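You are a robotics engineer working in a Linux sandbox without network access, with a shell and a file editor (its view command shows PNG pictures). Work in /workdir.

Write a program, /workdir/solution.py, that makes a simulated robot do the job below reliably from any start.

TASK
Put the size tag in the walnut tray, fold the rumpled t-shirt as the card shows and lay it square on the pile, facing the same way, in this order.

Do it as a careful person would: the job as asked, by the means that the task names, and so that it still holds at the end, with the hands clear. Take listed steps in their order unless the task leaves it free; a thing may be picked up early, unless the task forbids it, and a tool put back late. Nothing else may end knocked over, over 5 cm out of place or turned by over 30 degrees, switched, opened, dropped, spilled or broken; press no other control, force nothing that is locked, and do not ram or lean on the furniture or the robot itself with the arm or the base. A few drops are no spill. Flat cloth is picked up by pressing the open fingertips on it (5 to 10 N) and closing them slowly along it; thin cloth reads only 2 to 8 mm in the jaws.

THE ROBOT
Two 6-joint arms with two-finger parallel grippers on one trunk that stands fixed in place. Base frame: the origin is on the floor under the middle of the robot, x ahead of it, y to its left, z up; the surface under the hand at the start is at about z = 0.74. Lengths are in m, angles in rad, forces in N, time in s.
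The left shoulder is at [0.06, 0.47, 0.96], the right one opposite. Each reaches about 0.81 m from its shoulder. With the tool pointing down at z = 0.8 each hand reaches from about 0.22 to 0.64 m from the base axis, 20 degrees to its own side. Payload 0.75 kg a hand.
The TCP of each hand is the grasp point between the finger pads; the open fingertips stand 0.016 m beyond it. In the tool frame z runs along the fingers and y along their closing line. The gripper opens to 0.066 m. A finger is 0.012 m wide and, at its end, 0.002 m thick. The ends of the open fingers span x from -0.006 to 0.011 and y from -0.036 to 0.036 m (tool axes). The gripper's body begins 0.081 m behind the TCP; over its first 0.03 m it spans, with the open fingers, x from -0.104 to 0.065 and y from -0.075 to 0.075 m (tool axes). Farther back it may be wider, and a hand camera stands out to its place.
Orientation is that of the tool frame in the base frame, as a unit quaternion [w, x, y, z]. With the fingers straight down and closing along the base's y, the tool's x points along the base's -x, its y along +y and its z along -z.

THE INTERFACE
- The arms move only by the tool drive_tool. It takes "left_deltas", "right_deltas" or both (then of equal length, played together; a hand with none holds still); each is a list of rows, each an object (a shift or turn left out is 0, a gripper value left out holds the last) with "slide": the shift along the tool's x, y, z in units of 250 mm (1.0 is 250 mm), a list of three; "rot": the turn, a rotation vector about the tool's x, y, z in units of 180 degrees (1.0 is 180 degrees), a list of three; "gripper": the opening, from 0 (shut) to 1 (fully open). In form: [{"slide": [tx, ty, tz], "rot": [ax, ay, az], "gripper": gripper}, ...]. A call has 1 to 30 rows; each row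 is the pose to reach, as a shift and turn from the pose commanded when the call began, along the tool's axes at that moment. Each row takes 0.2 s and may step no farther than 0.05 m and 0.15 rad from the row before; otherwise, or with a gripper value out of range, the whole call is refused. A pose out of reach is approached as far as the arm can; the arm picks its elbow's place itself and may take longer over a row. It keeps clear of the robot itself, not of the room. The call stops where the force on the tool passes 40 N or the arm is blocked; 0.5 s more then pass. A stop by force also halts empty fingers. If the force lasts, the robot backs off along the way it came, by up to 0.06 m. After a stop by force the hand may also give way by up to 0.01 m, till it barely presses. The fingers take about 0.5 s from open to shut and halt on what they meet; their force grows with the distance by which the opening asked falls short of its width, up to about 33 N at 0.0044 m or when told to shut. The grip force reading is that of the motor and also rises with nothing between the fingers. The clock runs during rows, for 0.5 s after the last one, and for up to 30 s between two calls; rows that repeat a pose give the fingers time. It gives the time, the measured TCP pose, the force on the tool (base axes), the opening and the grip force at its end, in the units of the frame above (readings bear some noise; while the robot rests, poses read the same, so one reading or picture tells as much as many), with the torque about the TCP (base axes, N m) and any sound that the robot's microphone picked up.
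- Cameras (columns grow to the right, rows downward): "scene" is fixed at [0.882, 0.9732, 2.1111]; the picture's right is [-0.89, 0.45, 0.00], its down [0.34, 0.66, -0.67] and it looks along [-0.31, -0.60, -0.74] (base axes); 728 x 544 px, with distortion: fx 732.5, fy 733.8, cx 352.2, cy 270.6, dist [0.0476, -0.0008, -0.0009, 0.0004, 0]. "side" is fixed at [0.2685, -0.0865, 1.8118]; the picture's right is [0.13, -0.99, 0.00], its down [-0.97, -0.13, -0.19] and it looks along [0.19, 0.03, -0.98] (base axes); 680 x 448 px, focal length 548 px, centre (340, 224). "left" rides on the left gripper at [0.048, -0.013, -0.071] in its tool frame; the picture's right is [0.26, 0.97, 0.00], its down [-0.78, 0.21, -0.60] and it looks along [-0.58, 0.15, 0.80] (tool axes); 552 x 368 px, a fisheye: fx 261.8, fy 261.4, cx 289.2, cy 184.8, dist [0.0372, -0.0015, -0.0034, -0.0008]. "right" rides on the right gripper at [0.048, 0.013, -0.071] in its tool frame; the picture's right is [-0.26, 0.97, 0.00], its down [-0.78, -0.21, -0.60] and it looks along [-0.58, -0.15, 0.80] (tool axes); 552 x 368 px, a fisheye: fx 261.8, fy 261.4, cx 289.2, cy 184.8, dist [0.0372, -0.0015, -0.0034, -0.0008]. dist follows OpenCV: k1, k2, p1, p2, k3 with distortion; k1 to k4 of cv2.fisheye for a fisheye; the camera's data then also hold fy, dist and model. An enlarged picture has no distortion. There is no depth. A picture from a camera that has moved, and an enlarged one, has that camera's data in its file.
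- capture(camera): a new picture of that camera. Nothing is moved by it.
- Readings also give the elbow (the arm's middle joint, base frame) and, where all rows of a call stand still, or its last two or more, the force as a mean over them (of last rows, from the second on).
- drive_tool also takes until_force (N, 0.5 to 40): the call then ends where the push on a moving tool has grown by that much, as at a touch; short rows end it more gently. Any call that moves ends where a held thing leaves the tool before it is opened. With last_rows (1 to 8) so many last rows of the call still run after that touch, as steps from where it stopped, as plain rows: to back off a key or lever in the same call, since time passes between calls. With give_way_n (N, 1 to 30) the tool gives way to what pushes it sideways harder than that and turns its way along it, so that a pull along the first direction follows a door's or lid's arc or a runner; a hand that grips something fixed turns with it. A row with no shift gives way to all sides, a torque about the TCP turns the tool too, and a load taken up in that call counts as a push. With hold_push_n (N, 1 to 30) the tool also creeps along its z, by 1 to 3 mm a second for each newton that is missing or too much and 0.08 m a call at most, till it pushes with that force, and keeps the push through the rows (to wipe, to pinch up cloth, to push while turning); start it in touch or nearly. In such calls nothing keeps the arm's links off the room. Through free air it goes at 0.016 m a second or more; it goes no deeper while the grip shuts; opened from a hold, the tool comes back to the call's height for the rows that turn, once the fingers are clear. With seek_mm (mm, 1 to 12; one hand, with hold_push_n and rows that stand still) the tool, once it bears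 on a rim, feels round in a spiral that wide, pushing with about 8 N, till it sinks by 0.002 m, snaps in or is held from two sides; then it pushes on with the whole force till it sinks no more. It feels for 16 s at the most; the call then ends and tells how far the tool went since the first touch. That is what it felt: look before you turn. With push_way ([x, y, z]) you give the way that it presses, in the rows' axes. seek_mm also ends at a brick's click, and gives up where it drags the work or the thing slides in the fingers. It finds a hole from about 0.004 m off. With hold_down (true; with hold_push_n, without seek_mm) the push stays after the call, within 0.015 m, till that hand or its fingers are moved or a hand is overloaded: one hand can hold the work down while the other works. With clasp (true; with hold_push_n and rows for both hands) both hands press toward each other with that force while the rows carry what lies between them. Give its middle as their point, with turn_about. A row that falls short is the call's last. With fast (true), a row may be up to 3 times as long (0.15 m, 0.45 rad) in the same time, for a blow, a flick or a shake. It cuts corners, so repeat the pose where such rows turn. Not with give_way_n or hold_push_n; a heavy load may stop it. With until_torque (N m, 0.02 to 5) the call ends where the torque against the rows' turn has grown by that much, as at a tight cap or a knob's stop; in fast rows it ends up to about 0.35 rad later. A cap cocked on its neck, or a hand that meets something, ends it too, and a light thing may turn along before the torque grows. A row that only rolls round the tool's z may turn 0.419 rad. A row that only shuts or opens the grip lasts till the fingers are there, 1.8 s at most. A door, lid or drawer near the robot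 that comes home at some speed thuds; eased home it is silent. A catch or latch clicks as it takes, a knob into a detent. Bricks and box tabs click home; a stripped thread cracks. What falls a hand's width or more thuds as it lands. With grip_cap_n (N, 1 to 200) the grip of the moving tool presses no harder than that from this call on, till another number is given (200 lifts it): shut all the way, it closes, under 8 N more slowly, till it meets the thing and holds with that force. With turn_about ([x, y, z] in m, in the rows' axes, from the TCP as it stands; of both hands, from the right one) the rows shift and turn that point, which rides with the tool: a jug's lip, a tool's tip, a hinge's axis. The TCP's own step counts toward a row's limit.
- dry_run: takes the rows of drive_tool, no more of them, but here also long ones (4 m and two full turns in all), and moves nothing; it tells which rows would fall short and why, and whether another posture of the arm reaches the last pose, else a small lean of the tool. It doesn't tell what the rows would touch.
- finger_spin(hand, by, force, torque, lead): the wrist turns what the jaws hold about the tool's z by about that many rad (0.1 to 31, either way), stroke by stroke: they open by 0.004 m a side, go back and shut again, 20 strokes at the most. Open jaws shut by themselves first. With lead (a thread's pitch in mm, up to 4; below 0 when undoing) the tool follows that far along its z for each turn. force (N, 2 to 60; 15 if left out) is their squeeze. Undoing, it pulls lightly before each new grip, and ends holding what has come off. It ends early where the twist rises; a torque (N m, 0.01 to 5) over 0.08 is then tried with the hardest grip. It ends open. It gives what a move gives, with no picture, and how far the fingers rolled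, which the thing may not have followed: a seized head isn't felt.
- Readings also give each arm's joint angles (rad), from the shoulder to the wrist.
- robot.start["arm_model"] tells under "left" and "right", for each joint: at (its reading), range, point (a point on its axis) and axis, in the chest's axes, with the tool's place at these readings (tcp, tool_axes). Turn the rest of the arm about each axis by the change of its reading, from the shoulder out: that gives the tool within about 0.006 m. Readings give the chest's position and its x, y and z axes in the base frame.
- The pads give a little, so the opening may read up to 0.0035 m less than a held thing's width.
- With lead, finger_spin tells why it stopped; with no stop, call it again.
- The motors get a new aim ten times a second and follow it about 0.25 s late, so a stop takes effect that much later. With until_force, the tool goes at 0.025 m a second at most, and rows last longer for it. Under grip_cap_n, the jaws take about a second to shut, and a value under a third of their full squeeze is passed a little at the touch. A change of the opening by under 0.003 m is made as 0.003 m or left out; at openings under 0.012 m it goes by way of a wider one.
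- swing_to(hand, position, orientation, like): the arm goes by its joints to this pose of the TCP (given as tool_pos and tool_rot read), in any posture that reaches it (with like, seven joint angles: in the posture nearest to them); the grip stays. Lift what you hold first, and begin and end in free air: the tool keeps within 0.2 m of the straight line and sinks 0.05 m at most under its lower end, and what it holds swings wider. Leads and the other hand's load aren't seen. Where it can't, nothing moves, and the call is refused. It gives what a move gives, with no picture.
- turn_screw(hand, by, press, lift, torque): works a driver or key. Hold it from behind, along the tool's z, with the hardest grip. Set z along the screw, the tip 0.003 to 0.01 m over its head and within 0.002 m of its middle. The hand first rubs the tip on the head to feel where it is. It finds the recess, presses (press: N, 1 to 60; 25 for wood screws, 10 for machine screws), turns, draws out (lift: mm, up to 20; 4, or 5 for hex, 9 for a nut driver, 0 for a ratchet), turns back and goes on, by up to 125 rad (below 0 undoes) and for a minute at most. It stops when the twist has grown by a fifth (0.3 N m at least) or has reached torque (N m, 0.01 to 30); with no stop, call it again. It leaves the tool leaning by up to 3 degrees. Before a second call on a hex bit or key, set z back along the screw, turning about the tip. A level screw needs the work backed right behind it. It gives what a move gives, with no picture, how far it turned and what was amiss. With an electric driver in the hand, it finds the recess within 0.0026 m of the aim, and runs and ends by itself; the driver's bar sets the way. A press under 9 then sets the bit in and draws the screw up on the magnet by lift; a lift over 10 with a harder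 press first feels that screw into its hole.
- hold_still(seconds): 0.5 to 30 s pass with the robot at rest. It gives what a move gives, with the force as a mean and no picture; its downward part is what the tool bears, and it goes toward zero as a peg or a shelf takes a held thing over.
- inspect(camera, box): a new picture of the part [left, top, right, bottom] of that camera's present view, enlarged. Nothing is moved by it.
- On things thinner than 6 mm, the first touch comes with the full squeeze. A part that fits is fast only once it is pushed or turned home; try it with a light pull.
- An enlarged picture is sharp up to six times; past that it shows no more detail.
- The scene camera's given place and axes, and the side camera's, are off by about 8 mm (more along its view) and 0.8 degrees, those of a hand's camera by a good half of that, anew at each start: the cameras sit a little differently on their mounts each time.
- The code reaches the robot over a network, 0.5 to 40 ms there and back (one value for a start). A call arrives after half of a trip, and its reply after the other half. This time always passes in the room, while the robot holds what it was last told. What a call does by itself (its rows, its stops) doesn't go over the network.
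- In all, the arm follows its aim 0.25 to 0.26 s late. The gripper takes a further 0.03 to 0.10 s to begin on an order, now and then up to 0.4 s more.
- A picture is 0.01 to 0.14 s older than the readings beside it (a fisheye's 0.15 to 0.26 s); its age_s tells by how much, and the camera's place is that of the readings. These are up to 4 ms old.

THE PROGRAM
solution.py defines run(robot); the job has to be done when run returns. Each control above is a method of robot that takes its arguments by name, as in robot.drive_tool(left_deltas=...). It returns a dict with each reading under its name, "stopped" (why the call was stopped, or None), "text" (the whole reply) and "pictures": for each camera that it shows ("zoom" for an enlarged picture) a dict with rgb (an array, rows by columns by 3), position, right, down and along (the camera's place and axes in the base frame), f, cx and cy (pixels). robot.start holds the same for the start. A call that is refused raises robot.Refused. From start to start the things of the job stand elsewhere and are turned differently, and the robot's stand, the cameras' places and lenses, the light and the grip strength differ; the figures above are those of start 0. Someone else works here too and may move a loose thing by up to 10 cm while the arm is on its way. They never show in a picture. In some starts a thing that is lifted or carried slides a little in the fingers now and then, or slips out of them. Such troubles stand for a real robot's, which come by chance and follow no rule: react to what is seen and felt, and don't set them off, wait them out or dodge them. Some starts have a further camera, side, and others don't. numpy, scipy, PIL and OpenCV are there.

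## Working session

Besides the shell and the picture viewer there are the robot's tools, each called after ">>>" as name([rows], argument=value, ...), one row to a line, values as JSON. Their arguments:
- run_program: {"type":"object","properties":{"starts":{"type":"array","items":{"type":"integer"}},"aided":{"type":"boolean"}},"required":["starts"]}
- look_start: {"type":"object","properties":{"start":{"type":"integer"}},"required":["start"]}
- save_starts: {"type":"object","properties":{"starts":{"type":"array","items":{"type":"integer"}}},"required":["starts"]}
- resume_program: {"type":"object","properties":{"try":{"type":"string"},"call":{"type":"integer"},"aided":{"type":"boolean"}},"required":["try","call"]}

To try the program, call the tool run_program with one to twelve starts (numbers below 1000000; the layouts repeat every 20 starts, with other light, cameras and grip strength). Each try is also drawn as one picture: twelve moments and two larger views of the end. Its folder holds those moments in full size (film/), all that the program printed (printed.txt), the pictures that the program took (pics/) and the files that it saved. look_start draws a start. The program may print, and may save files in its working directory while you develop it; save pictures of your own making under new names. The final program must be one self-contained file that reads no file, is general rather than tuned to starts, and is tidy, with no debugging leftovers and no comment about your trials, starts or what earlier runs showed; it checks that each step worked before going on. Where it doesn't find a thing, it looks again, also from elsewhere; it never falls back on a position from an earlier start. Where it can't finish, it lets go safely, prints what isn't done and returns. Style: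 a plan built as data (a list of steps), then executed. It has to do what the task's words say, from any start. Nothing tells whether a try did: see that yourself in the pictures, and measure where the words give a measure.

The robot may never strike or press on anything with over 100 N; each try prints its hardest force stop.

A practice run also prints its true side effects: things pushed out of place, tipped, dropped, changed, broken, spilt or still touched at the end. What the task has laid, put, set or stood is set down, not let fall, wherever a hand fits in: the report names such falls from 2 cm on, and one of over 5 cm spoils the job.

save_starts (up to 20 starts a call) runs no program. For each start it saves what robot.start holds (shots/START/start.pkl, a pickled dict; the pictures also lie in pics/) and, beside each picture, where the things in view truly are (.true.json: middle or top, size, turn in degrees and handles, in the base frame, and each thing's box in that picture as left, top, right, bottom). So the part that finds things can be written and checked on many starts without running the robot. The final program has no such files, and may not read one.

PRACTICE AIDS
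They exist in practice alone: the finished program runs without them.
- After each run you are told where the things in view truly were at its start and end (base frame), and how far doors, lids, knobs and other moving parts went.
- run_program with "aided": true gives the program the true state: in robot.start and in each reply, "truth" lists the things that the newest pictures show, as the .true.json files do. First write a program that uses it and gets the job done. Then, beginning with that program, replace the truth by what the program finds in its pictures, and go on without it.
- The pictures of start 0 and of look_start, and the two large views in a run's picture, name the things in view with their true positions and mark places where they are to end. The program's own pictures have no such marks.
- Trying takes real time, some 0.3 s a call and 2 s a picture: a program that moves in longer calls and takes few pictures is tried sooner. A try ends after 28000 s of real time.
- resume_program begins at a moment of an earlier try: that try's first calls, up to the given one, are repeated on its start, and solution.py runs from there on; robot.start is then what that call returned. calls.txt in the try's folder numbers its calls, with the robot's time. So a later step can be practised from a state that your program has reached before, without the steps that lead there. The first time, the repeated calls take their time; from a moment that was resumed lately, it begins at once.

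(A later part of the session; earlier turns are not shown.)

View /workdir/v/a.png

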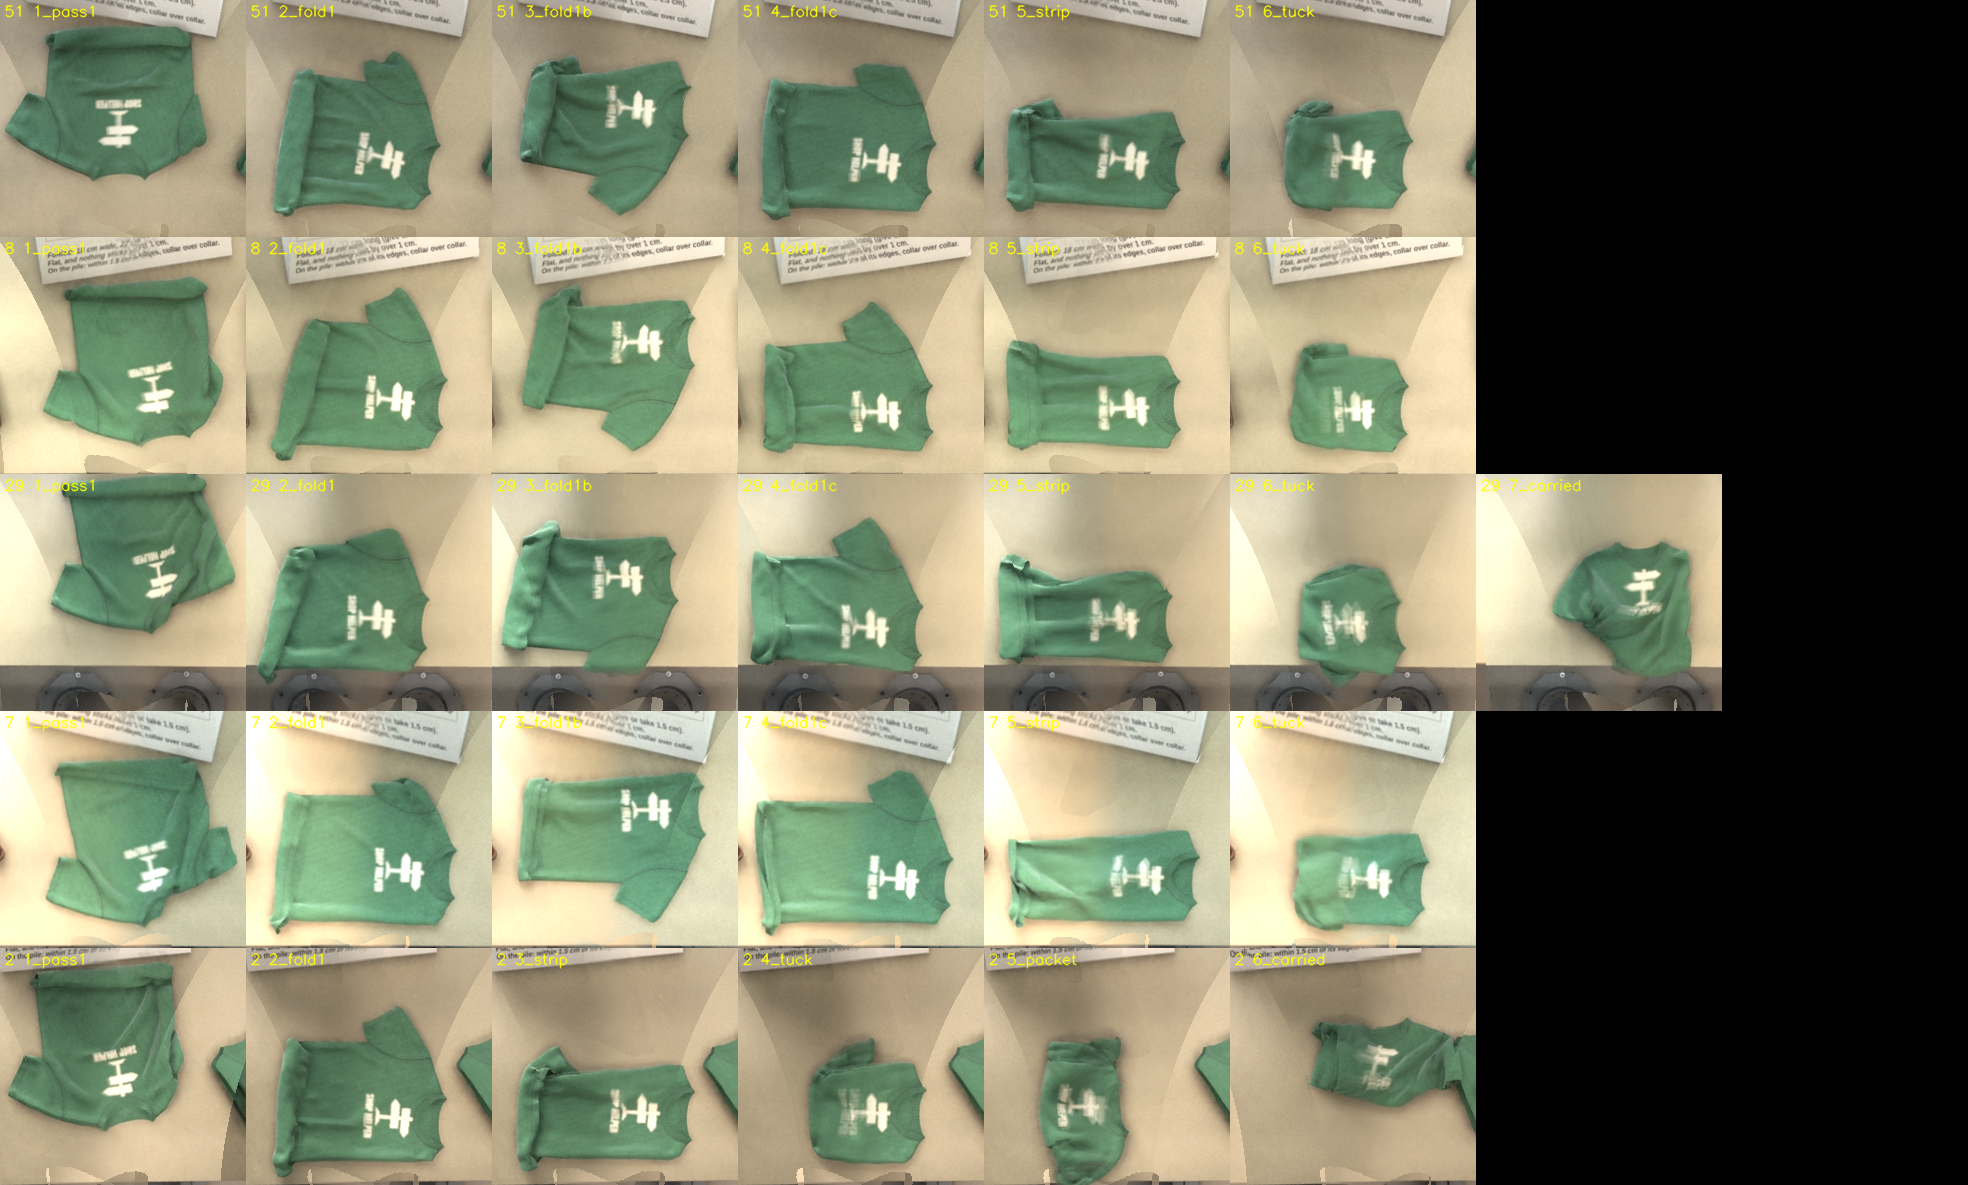

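```bash
cd /workdir; ls; ls dev dev/parts; wc -l dev/parts/*.py dev/devkit.py solution.py; cat dev/parts/10_geometry.py dev/parts/40_body.py
```

```text
dev
pics
runs
shots
solution.py
start0
v
dev:
__pycache__
ba.py
ba2.py
body.pkl
build.py
cam.py
core.py
devkit.py
exp015.py
exp018.py
lib.py
looks.py
mock.py
parts
show.py
t_body.py
t_body2.py
t_cal.py
t_cal2.py
t_cal3.py
t_field.py
t_find.py
t_heap.py
t_look.py
t_map.py
t_plan.py
t_reach.py
t_room.py
t_room2.py
tops.py

dev/parts:
10_geometry.py
20_views.py
30_map.py
35_find.py
40_body.py
50_cloth.py
  149 dev/parts/10_geometry.py
  100 dev/parts/20_views.py
   88 dev/parts/30_map.py
  135 dev/parts/35_find.py
  141 dev/parts/40_body.py
  126 dev/parts/50_cloth.py
  183 dev/devkit.py
   75 solution.py
  997 total
"""Puts the size tag in the tray, folds the t-shirt as the card shows and lays it on the pile.

The arms first calibrate themselves from their hand cameras. Every later step looks at the table
from above, acts on what it sees and checks the result.
"""
from itertools import combinations

import cv2
import numpy as np
from scipy import ndimage
from scipy.optimize import least_squares, minimize
from scipy.spatial.transform import Rotation

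HANDS = ("left", "right")
SIGN = {"left": 1, "right": -1}
TABLE = 0.74
TAG_SIZE = (0.09, 0.04, 0.018)
UP = np.array([0.0, 0.0, 1.0])


class Failed(Exception):
    """A step can't be finished."""


# ---------------------------------------------------------------- geometry


def vec(*values):
    return np.array(values, float)


def unit(v):
    return np.asarray(v, float) / (np.linalg.norm(v, axis=-1, keepdims=True) + 1e-12)


def at(xy, z):
    return vec(xy[0], xy[1], z)


def heading(v):
    return float(np.arctan2(v[1], v[0]))


def way(angle):
    return vec(np.cos(angle), np.sin(angle))


def wrap(angle, period=2 * np.pi):
    return (angle + period / 2) % period - period / 2


def turn(rotvec):
    """The rotation matrix of a rotation vector, or one for each row."""
    rotvec = np.asarray(rotvec, float)
    return cv2.Rodrigues(rotvec)[0] if rotvec.ndim == 1 else Rotation.from_rotvec(rotvec).as_matrix()


def rotvec_of(rot):
    return Rotation.from_matrix(rot).as_rotvec()


def from_quaternion(q):
    return Rotation.from_quat(np.roll(q, -1)).as_matrix()


def pose_at(xy, z, yaw, lean=(0.0, 0.0)):
    """A tool pose as six numbers: place, the heading of the hand's front, and the fingers' lean from straight down."""
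    return vec(xy[0], xy[1], z, yaw, lean[0], lean[1])


def frame_of(pose):
    lean = turn(pose[..., [5, 4, 3]] * [1, -1, 0])
    return pose[..., :3], lean @ turn(pose[..., 3:4] * UP) @ np.diag([-1.0, 1.0, -1.0])


def pose_of(pos, rot):
    lean = unit(rot[:2, 2]) * np.arccos(np.clip(-rot[2, 2], -1, 1))
    return pose_at(pos, pos[2], heading(-turn([-lean[1], lean[0], 0]) @ rot[:, 0]), lean)


def shifted(pose, by):
    return pose + np.r_[by, np.zeros(6 - len(by))]


def raised(pose, z):
    return np.r_[pose[:2], z, pose[3:]]


def hand_balls(poses, grip):
    """Balls that cover a hand but for its fingertips: their middles at each pose, and their radii."""
    half = 0.033 * grip
    balls = [(0, k * (half + 0.006), -0.035, 0.018) for k in (1, -1)]
    balls += [(0, k * max(half + 0.017, 0.03), -0.082, 0.026) for k in (1, -1)]
    balls += [(0, 0, -0.08, 0.033), (0, 0, -0.125, 0.04), (0, 0, -0.2, 0.042), (0.048, 0, -0.078, 0.02), (-0.083, 0, -0.107, 0.032)]
    pos, rot = frame_of(poses)
    return pos[..., None, :] + np.array(balls)[:, :3] @ np.swapaxes(rot, -1, -2), np.array(balls)[:, 3]


def hands_gap(left, right, grip):
    (a, radii), (b, _) = hand_balls(left, grip), hand_balls(right, grip)
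    return (np.linalg.norm(a[..., :, None, :] - b[..., None, :, :], axis=-1) - radii - radii[:, None]).min((-1, -2))


class Arm:
    """One arm's kinematics, with the errors of its joint readings and of its camera's mount."""

    UPPER, FORE, HAND = 0.30594, 0.3, 0.2

    def __init__(self, hand):
        self.shoulder = vec(0.06, 0.47 * SIGN[hand], 0.96)
        self.errors = np.zeros(12)

    def bearing(self, pos):
        return heading(pos[:2] - self.shoulder[:2])

    def forward(self, q):
        waist = turn(UP * q[0])
        upper = waist @ turn([0, q[1], 0])
        fore = upper @ turn([0, q[2], 0])
        rot = fore @ turn(UP * q[3]) @ turn([0, q[4], 0]) @ turn(UP * q[5])
        return self.shoulder + self.UPPER * upper[:, 2] + self.FORE * fore[:, 2] + self.HAND * rot[:, 2], rot

    def inverse(self, pos, rot):
        x, y, z = (pos - self.HAND * rot[..., 2] - self.shoulder).T
        span = np.minimum(np.sqrt(x * x + y * y + z * z), self.UPPER + self.FORE - 1e-6)
        inner = np.arccos((span**2 + self.UPPER**2 - self.FORE**2) / (2 * span * self.UPPER))
        bend = np.arccos((span**2 - self.UPPER**2 - self.FORE**2) / (2 * self.UPPER * self.FORE))
        waist, upper = np.arctan2(y, x), np.arctan2(np.hypot(x, y), z) - inner
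        m = (turn(np.multiply.outer(-upper - bend, (0, 1, 0))) @ turn(np.multiply.outer(-waist, UP)) @ rot).T
        pitch = np.arccos(np.clip(m[2, 2], -1, 1))
        return np.array([waist, upper, bend, np.arctan2(m[2, 1], m[2, 0]), pitch, np.arctan2(m[1, 2], -m[0, 2])]).T

    def true_pose(self, pos, rot):
        return pose_of(*self.forward(self.inverse(pos, rot) + self.errors[:6]))

    def frame_to_ask(self, pose):
        return self.forward(self.inverse(*frame_of(pose)) - self.errors[:6])

    def reaches(self, poses):
        q = (self.inverse(*frame_of(poses)) - self.errors[:6]).T
        return (q[1] < 1.375) & (q[2] > 0.34) & (abs(q[3]) < 2.0) & (0.25 < q[4]) & (q[4] < 2.12) & (abs(q[5]) < 2.9)

    def camera(self, view, errors=None):
        """The true place and axes (as rows) of the hand camera that took a view."""
        errors = self.errors if errors is None else errors
        pos, rot = self.forward(view.joints + errors[:6])
        return pos + rot @ (view.mount_place + errors[9:]), view.mount_axes @ (rot @ turn(errors[6:9])).T


# ---------------------------------------------------------------- moving


class Body:
    """Moves both hands through true poses, clear of each other and of the room, and takes their pictures."""

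    LEANS = np.mgrid[-22:23, -22:23].reshape(2, -1).T * 0.06
    LEANS = np.pad(LEANS[np.argsort(np.linalg.norm(LEANS, axis=1))], ((0, 0), (4, 0)))

    def __init__(self, robot):
        self.robot, self.state = robot, robot.start
        self.arms = {hand: Arm(hand) for hand in HANDS}
        self.asked = {hand: self.reading(hand) for hand in HANDS}
        self.grips = {hand: 1.0 for hand in HANDS}
        self.unsure = set()
        self.room = {"stand": (Box((-0.2, 0), 0, (0.77, 2)), 0.835), "table": (Box((0, 0), 0, (4, 4)), TABLE)}

    def reading(self, hand):
        return np.array(self.state[hand + "_tool_pos"], float), from_quaternion(self.state[hand + "_tool_rot"])

    def pose(self, hand):
        return self.arms[hand].true_pose(*self.reading(hand))

    def aim(self, hand):
        return self.arms[hand].true_pose(*self.asked[hand])

    def opening(self, hand):
        return self.state[hand + "_opening"]

    def view(self, hand):
        return View(hand, self.arms[hand], self.robot.capture(camera=hand)["pictures"][hand], *self.reading(hand))

    def clear(self, poses, grip):
        middles, radii = hand_balls(poses, grip)
        gaps = [np.hypot(np.maximum(box.distance(middles[..., :2]), 0), np.maximum(middles[..., 2] - top, 0)) for box, top in self.room.values()]
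        return (np.min(gaps, axis=0) > radii + 0.003).all(-1)

    def fits(self, hand, poses, grip):
        return self.arms[hand].reaches(poses) & self.clear(poses, grip)

    def eased(self, hand, pose, grip):
        """The pose with the least further lean that brings it within reach and clear of the room, or None."""
        for leans in np.split(self.LEANS, [1, 120, 600]):
            good = self.fits(hand, pose + leans, grip)
            if good.any():
                return pose + leans[good.argmax()]
        return None

    def move(self, ways, grip=None, step=0.045, rest=0):
        """Takes each hand through its poses, all in step. False if the robot stopped on the way."""
        width = max(self.grips[hand] for hand in ways) if grip is None else grip
        rows, last = [], {hand: self.aim(hand) for hand in ways}
        for goals in zip(*ways.values()):
            goals = dict(zip(ways, goals))
            rows += [self._settled(wanted, width) for wanted in self._between(last, goals, step)]
            last = goals
        return self._drive(rows + rows[-1:] * rest, grip)

    def nudge(self, poses, step=0.007):
        """A short, slow move straight to these poses, for working in touch."""
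        return self._drive(self._between({hand: self.aim(hand) for hand in poses}, poses, step), None)

    def set_grip(self, hands, grip):
        return self._drive([{hand: self.aim(hand) for hand in hands}], grip)

    def _settled(self, wanted, grip):
        """The wanted poses, leaning as far as reach, the room and the other hand make it needful."""
        poses = {hand: wanted[hand] if hand in wanted else self.aim(hand) for hand in HANDS}
        across = np.r_[np.zeros(4), unit(poses["right"][:2] - poses["left"][:2])]
        for lean in np.arange(0, 0.9, 0.06):
            poses.update({hand: self.eased(hand, pose + SIGN[hand] * lean * across, grip) for hand, pose in wanted.items()})
            if any(pose is None for pose in poses.values()):
                break
            if hands_gap(poses["left"], poses["right"], grip) > 0.008:
                return {hand: poses[hand] for hand in wanted}
        raise Failed("no room or reach for " + " and ".join(f"the {h} hand at {np.round(p[:3], 2)}" for h, p in wanted.items()))

    @staticmethod
    def _between(start, end, step):
        spans = {hand: end[hand] - start[hand] for hand in end}
        count = max(max(np.linalg.norm(s[:3]) / step, np.linalg.norm(s[3:]) / 0.13) for s in spans.values())
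        count = max(1, int(np.ceil(count)))
        return [{hand: start[hand] + i / count * span for hand, span in spans.items()} for i in range(1, count + 1)]

    def _drive(self, rows, grip):
        """Sends rows of true poses, split where a step would be too long for the robot."""
        path = [{hand: self.asked[hand] for hand in rows[0]}]
        for row in rows:
            start, end = path[-1], {hand: self.arms[hand].frame_to_ask(pose) for hand, pose in row.items()}
            hops = {hand: (end[hand][0] - pos, rotvec_of(rot.T @ end[hand][1])) for hand, (pos, rot) in start.items()}
            count = 1 + int(max(max(np.linalg.norm(d) / 0.0495, np.linalg.norm(r) / 0.149) for d, r in hops.values()))
            for part in np.arange(1, count + 1) / count:
                path.append({h: (start[h][0] + part * d, start[h][1] @ turn(part * r)) for h, (d, r) in hops.items()})
        return all(self._call(path[i : i + 30], grip) for i in range(1, len(path), 30))

    def _call(self, path, grip):
        calls = {}
        for hand in path[0]:
            pos, rot = self.asked[hand]
            frames = [row[hand] for row in path]
            deltas = [{"slide": (rot.T @ (p - pos) / 0.25).tolist(), "rot": (rotvec_of(rot.T @ r) / np.pi).tolist()} for p, r in frames]
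            calls[hand + "_deltas"] = deltas if grip is None else [dict(delta, gripper=float(grip)) for delta in deltas]
            self.grips[hand] = self.grips[hand] if grip is None else grip
        self.state = self.robot.drive_tool(**calls)
        astray = any(np.linalg.norm(self.reading(hand)[0] - pos) > 0.035 for hand, (pos, _) in path[-1].items())
        if self.state["stopped"] or astray:
            self.asked.update({hand: self.reading(hand) for hand in path[-1]})
            self.unsure.update(path[-1])
            return False
        self.asked.update(path[-1])
        return True

    def realign(self):
        """After a stop, makes the robot's commanded pose the one that is reckoned with here."""
        while self.unsure:
            hand = self.unsure.pop()
            pos, rot = self.asked[hand]
            quaternion = np.roll(Rotation.from_matrix(rot).as_quat(), 1)
            like = list(self.state[hand + "_joint angles"])
            self.state = self.robot.swing_to(hand=hand, position=pos.tolist(), orientation=quaternion.tolist(), like=like)


def mirrored(hand, x, y, z, yaw, lean, middle=0.0):
    """A pose given for the left hand, or its mirror image about y = middle for the right one."""
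    s = SIGN[hand]
    return pose_at((x, middle + s * y), z, s * yaw, lean * way(s * yaw))


SURVEY = [
    (0.28, 0.14, 1.03, -0.4, -0.15),
    (0.40, 0.15, 1.08, -0.9, 0.0),
    (0.52, 0.14, 1.02, -0.5, 0.45),
    (0.40, 0.17, 0.95, -1.2, 0.1),
    (0.46, 0.30, 1.03, -0.9, 0.0),
    (0.44, 0.44, 1.08, 0.0, -0.05),
    (0.33, 0.36, 0.96, 0.3, 0.0),
    (0.26, 0.44, 1.08, -0.1, -0.25),
    (0.30, 0.28, 1.10, -0.7, -0.35),
]
```

```bash
cd /workdir; cat dev/parts/50_cloth.py; cat solution.py
```

```text
# ---------------------------------------------------------------- handling cloth


def level_poses(body, hand, xy, z, ridge, grip, turning=0.0):
    """Poses with both fingertips on a surface about xy, and how far each is from upright and from closing across ridge."""
    bearing = body.arms[hand].bearing(xy)
    yaw, lean = (a.ravel() for a in np.meshgrid(bearing + np.arange(-2.4, 2.41, 0.1), np.arange(-0.72, 0.9, 0.04)))
    ahead = np.c_[np.cos(yaw), np.sin(yaw)]
    height = z + 0.016 * np.cos(lean) + 0.006 * np.abs(np.sin(lean))
    poses = np.c_[xy - 0.016 * np.sin(lean)[:, None] * ahead, height, yaw, lean[:, None] * ahead]
    good = body.fits(hand, poses, grip) & body.arms[hand].reaches(shifted(poses, -0.012 * UP))
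    cost = np.abs(wrap(yaw - ridge, np.pi)) + 0.5 * np.abs(lean) + 0.05 * np.abs(yaw - bearing)
    cost += np.maximum(np.abs(yaw + turning - bearing) - 2.2, 0)
    return poses[good], cost[good]


def pinch_poses(body, spots, z, grip, turning=0.0):
    """The best poses for pinching at each hand's spot (place, heading of the ridge to be raised), or None."""
    options = {hand: level_poses(body, hand, xy, z, ridge, grip, turning) for hand, (xy, ridge) in spots.items()}
    if any(len(cost) == 0 for _, cost in options.values()):
        return None
    if len(spots) == 1:
        return {hand: poses[cost.argmin()] for hand, (poses, cost) in options.items()}
    (left, left_cost), (right, right_cost) = options["left"], options["right"]
    order = np.argsort(left_cost[:, None] ** 2 + right_cost**2, axis=None)[:60000]
    for chunk in np.array_split(order, 1 + len(order) // 1500):
        i, j = np.divmod(chunk, len(right))
        good = hands_gap(left[i], right[j], grip) > 0.016
        if good.any():
            return {"left": left[i[good.argmax()]], "right": right[j[good.argmax()]]}
    return None


def press_down(body, poses, grip, firm=0.0028):
    """Lowers the open fingertips from just above their poses until each hand bears on the surface."""
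    body.move({h: [shifted(p, 0.04 * UP), shifted(p, 0.024 * UP), shifted(p, 0.008 * UP)] for h, p in poses.items()}, grip)
    goals = {h: shifted(p, body.aim(h)[:3] - body.pose(h)[:3] - 0.002 * UP) for h, p in poses.items()}
    for _ in range(4):
        before = {h: body.pose(h)[2] - body.aim(h)[2] for h in goals}
        if not body.nudge(goals):
            return
        lag = {h: body.pose(h)[2] - body.aim(h)[2] - before[h] for h in goals}
        TRACE("press", {h: (body.pose(h)[:3] - poses[h][:3], round(float(lag[h]), 4), body.state[h + "_force"]) for h in goals})
        goals = {h: shifted(body.aim(h), -0.004 * UP) for h in goals if lag[h] < firm}
        if not goals:
            return


def pinch(body, spots, z=TABLE, grip=0.5, over=0.86, turning=0.0):
    """Pinches the cloth at each hand's spot; a hand that comes up empty tries again, wider. True if all then hold."""
    poses = pinch_poses(body, spots, z, grip, turning)
    if poses is None:
        raise Failed("the cloth lies out of reach")
    TRACE("poses", poses)
    body.move({h: [raised(p, over)] for h, p in poses.items()}, grip)
    for wider in (0.0, 0.15, 0.3):
        press_down(body, poses, min(grip + wider, 1.0), 0.0028 + 0.006 * wider)
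        for _ in range(3):
            if body.set_grip(list(poses), 0.0) and all(body.opening(h) < 0.02 for h in poses):
                break
        TRACE("pinch", body.state["clock"], {h: (body.opening(h), body.pose(h)[:3] - poses[h][:3]) for h in poses})
        poses = {h: p for h, p in poses.items() if not holding(body, [h])}
        if not poses:
            return True
        body.nudge({h: shifted(body.aim(h), 0.03 * UP) for h in poses}, 0.02)
    return False


def lay(body, end, angle, length, z=TABLE, span=None, stretch=0.007, drag=0.025, bounds=(0.25, 0.68), low=0.02):
    """Lifts the edge that both hands hold till the cloth hangs free, and lays it out from end along angle."""
    start = {h: body.aim(h) for h in HANDS}
    line = body.pose("left")[:2] - body.pose("right")[:2]
    ahead = way(angle)
    across = way(angle + np.pi / 2) * np.sign(ahead[0])
    turning = wrap(heading(across) - heading(line))
    half = np.linalg.norm(line) / 2
    span = half + stretch if span is None else span
    course = [(0.95 * length + drag, length + 0.045), (0.86 * length + drag, length - 0.015), (0.66 * length + 0.7 * drag, 0.62 * length + 0.01)]
    course += [(0.29 * length, 0.19 * length + 0.012), (0.146 * length, low + 0.017), (0, low)]
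    course = [(min(out, max((np.array(bounds) - end[0]) / ahead[0])), up) for out, up in course]
    first = (start["left"][:2] + start["right"][:2]) / 2
    top = (first + end + course[0][0] * ahead) / 2
    ways = {}
    for hand, pose in start.items():
        side = SIGN[hand]
        bearing = body.arms[hand].bearing(end + side * span * across)
        yaw = bearing + np.clip(pose[3] + turning - bearing, -2.3, 2.3)
        apart = -side * np.clip((0.13 - span) * 6, 0, 0.4)
        ways[hand] = [raised(pose, z + 0.07)]
        for part, rise in ((0.25, 0.55), (0.6, 0.85), (1.0, 1.0)):
            outward = way(heading(line) + part * turning)
            xy = first + part * (top - first) + side * (half + part * (span - half)) * outward
            ways[hand].append(pose_at(xy, z + rise * (length + 0.06), pose[3] + part * (yaw - pose[3]), (1 - part) * pose[4:] + part * apart * outward))
        ways[hand] += [pose_at(end + out * ahead + side * span * across, z + up, yaw, apart * across) for out, up in course]
    done = body.move(ways)
    TRACE("laid", done, [body.opening(h) for h in HANDS], {h: body.pose(h) - ways[h][-1] for h in HANDS})
    return done


def swing(body, toward, course, stretch):
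    """Carries the edge that both hands hold, taut, through a course of distances and heights."""
    held = {h: np.r_[body.pose(h)[:3], body.aim(h)[3:]] for h in HANDS}
    line = unit(held["left"][:2] - held["right"][:2])
    ways = {h: [raised(shifted(held[h], SIGN[h] * stretch * line + out * toward), TABLE + up) for out, up in course] for h in HANDS}
    done = body.move(ways, step=0.035)
    TRACE("swung", done, [body.opening(h) for h in HANDS], {h: body.pose(h) - ways[h][-1] for h in HANDS})
    return done


def holding(body, hands):
    return all(body.opening(h) > 0.0007 for h in hands)


def let_go(body, hands, grip=0.45):
    body.set_grip(hands, grip)
    ways = {}
    for hand in hands:
        back = shifted(body.aim(hand), -0.03 * frame_of(body.aim(hand))[1][:, 2])
        ways[hand] = [back, shifted(back, 0.08 * UP)]
    body.move(ways)


def TRACE(*a):
    pass


import sys; sys.path.insert(0,'/workdir/dev')
from devkit import *
class U(X):
    def release(s,d,wipe,grip=0.35):
        b=s.b
        b.set_grip(HANDS,grip); b.move({h:[shifted(b.aim(h),np.r_[wipe*(d[h] if isinstance(d,dict) else d),0.003])] for h in HANDS},step=0.02)
        let_go(b,HANDS,grip)
    def far(s,y):
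        if not s.card: return 0.69
        f=s.card.world(-0.1,np.array([-1,1])*max(s.card.size[1],0.43)/2)
        return min(0.69,np.interp(y,f[:,1],f[:,0])-0.02)
    def p1(s):
        g,m=s.cloth(s.V,foot=True); tips=find_tips(g,m)
        l,r=max(((l,r) for l in tips for r in tips if l[0][1]-r[0][1]>0.08),key=lambda p:p[0][0][1]-p[1][0][1]-1.5*(p[0][0][0]+p[1][0][0])-0.05*(p[0][2]+p[1][2]))
        pinch(s.b,{h:(t[0]+0.012*way(t[1]),t[1]) for h,t in zip(HANDS,(l,r))},grip=0.55,over=0.88)
        x=min(max(0.655,s.edge+0.4),s.far(s.y0+0.155)+0.0,s.far(s.y0-0.155)+0.0); log('hem at',x)
        lay(s.b,vec(x,s.y0),np.pi,0.39,span=0.155,bounds=(0.245,0.7)); let_go(s.b,HANDS)
    def line_ends(s,F,w,hem,top):
        L=F.local(s.g.xy[s.m]); u=L[np.abs(L[:,1]-w)<0.004,0]; return F.world(u.min()+hem,w),F.world(u.max()-top,w)
    def fold1(s,xn,Y0,f=0.095):
        b=s.b; oc,n,_=s.marks(); a=heading(n-oc[1])-0.361; F=Box(n,a,(1,1)); log('|nA|',np.linalg.norm(n-oc[1]),np.degrees(a))
        for hem in (0.022,0.035,0.05,0.065):
            p,_=s.line_ends(F,-f,hem,0)
            if pinch_poses(b,{'left':(p,a)},TABLE,0.5,1.57): break
        for top in (0.016,0.025,0.035,0.05,0.065):
            _,c=s.line_ends(F,-f,0,top)
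            if c[0]>s.edge+0.012 and pinch_poses(b,{'right':(c,a)},TABLE,0.5,1.57): break
        log('fold1',hem,top,p,c); pinch(b,{'left':(p,a),'right':(c,a)},grip=0.5,turning=1.57)
        lay(b,vec(xn,Y0-hem-np.linalg.norm(p-c)/2),0,0.3,drag=0.02,bounds=(0.25,min(s.far(0),0.66))); s.release(vec(-1,0),0.03)
    def edge_frame(s,k):
        o=s.o; ys=np.linspace(np.percentile(o[:,1],22),np.percentile(o[:,1],78),25); xs=[k*(k*o[np.abs(o[:,1]-y)<0.004,0]).min() for y in ys]; m,c=np.polyfit(ys,xs,1); y=ys.mean()
        return Box((m*y+c,y),heading((-m,-1)),(1,1))
    def fold2(s,k,full=None,W=0.188):
        b=s.b; F=s.edge_frame(k); a,t=s.line_ends(F,k*W,0.022,0.016); log('fold2',k,np.degrees(F.angle),a,t,'neck w',F.local(s.marks()[1]))
        pinch(b,{'left':(a,F.angle),'right':(t,F.angle)},grip=0.5); d=-k*F.axes[1]
        if full is not None:
            lay(b,vec(full,(a[1]+t[1])/2),np.pi,0.3,drag=0.02,bounds=(0.245,0.7))
        else:
            swing(b,d,[(0.034,0.06),(0.082,0.116),(0.136,0.18),(0.094,0.116),(0.046,0.06),(0.006,0.02)],0.007)
        s.release(-d,0.03)
    def refold(s,xn,Y0,f=0.095):
        b=s.b; F=s.edge_frame(-1); wn=F.local(s.marks()[1])[1]; a,t=s.line_ends(F,wn-f,0.022,0.016); log('refold',wn,a,t)
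        pinch(b,{'left':(a,F.angle),'right':(t,F.angle)},grip=0.5)
        lay(b,vec(xn,Y0-0.022-np.linalg.norm(a-t)/2),0,0.3,drag=0.02,bounds=(0.25,min(s.far(0),0.66))); s.release(vec(-1,0),0.03)
    def box(s):
        B=Box(s.g.xy[s.m].mean(0),-np.pi/2,(np.ptp(s.o[:,1]),0.185)).fitted(s.o); L=B.local(s.o); log('box',B.middle,np.degrees(B.angle),B.size,np.ptp(L,axis=0),'neck',B.local(s.marks()[1])); return B,L
    def tuck(s,l):
        b=s.b; B,L=s.box(); u=L[:,0].max()-0.42+l; w=0.066
        pinch(b,{h:(B.world(u,SIGN[h]*w),B.angle+np.pi/2) for h in HANDS},grip=0.5)
        swing(b,B.axes[0],[(0,0.03),(0.3*l,0.55*l+0.01),(0.75*l,0.95*l+0.01),(l+0.01,l+0.018),(0.75*l,0.9*l),(0.4*l,0.62*l),(0.12*l,0.25*l+0.012),(-0.005,0.024)],0.003); s.release(-B.axes[0],0.025,0.4)
    def corners(s,B,L,inset,ridge,grip,turning=0,far=1):
        w=B.size[1]/2-0.024; top=np.mean([L[np.abs(L[:,1]-k*w)<0.004,0].max() for k in (1,-1)])-inset
        pinch(s.b,{h:(B.world(top,far*SIGN[h]*w),B.angle+far*SIGN[h]*ridge) for h in HANDS},grip=grip,turning=turning,over=0.87); return top
    def roll(s,ridge,Lp=0.213):
        b=s.b; B,L=s.box(); fold=-B.size[0]/2; D=L[:,0].max()-fold-Lp; top=s.corners(B,L,0.016,ridge,0.5,far=-1); R=top-fold-0.006; F1=R+D; a=R-D; log('roll',R,D)
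        swing(b,-B.axes[0],[(0,0.035),(0.15*R,0.5*R),(0.5*R,0.86*R),(R+0.01,R+0.02),(F1+0.035,a+0.005),(F1-0.3*a,0.94*a),(F1-0.62*a,0.58*a),(F1-0.86*a,0.25*a+0.012),(F1-a,0.03)],0.003); s.release(B.axes[0],0.02,0.4)
    def carry(s,ridge,inset,grip,end=(0.53,-0.06)):
        b=s.b; B,L=s.box(); top=s.corners(B,L,inset,ridge,grip,1.57)
        lay(b,vec(*end),np.pi,top+B.size[0]/2,stretch=0.004,drag=0.02,low=0.028); s.release({h:way(SIGN[h]*(1.57-abs(ridge))) for h in HANDS},0.015,0.45)
    def zoom(s,c):
        p=s.r.start['pictures'].get('scene')
        if p:
            d=np.r_[c,0.76]-p['position']; u=p['f']*(d@p['right'])/(d@p['along'])+p['cx']; v=p['f']*(d@p['down'])/(d@p['along'])+p['cy']
            s.r.inspect(camera='scene',box=[int(u-85),int(v-64),int(u+85),int(v+64)])
@guarded
def run(r):
    K=startno(); x=U(r); x.survey(); x.y0={11:0.04,2:0.07,7:0.02,8:-0.01}.get(K%20,0.0); Y0=0.235
    l,ridge,double,inset,grip={13:(.14,0,0,.025,.6),11:(.125,1.57,0,.02,.7),31:(.19,0,0,.03,.6),51:(.14,1.57,1,.025,.6),8:(.16,0,1,.025,.75),28:(.14,0,0,.035,.6),9:(.16,0.8,0,.025,.6),29:(.19,1.57,1,.02,.7),7:(.125,0,1,.03,.5),27:(.14,1.57,0,.03,.6),19:(.16,-0.8,0,.025,.6),2:(.16,1.57,0,.015,.6)}[K]
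    Y0+=0.035*(l>0.18); log(l,ridge,double,inset,grip); xn=max(0.28,x.edge+0.02)
    x.p1(); x.look('pass1'); x.y0=0.035; x.fold1(xn,Y0); x.look('fold1')
    if double:
        x.fold2(1,full=0.55); x.look('fold1b'); x.refold(xn,Y0); x.look('fold1c')
    x.fold2(1); x.look('strip'); x.tuck(l); x.look('tuck',z=0.75)
    if l<0.18: x.roll(ridge); x.look('packet',z=0.752)
    x.zoom(x.g.xy[x.m].mean(0)); x.carry(ridge,inset,grip); x.y0=-0.03; x.look('carried',z=0.752); x.zoom(x.g.xy[x.m].mean(0))
```

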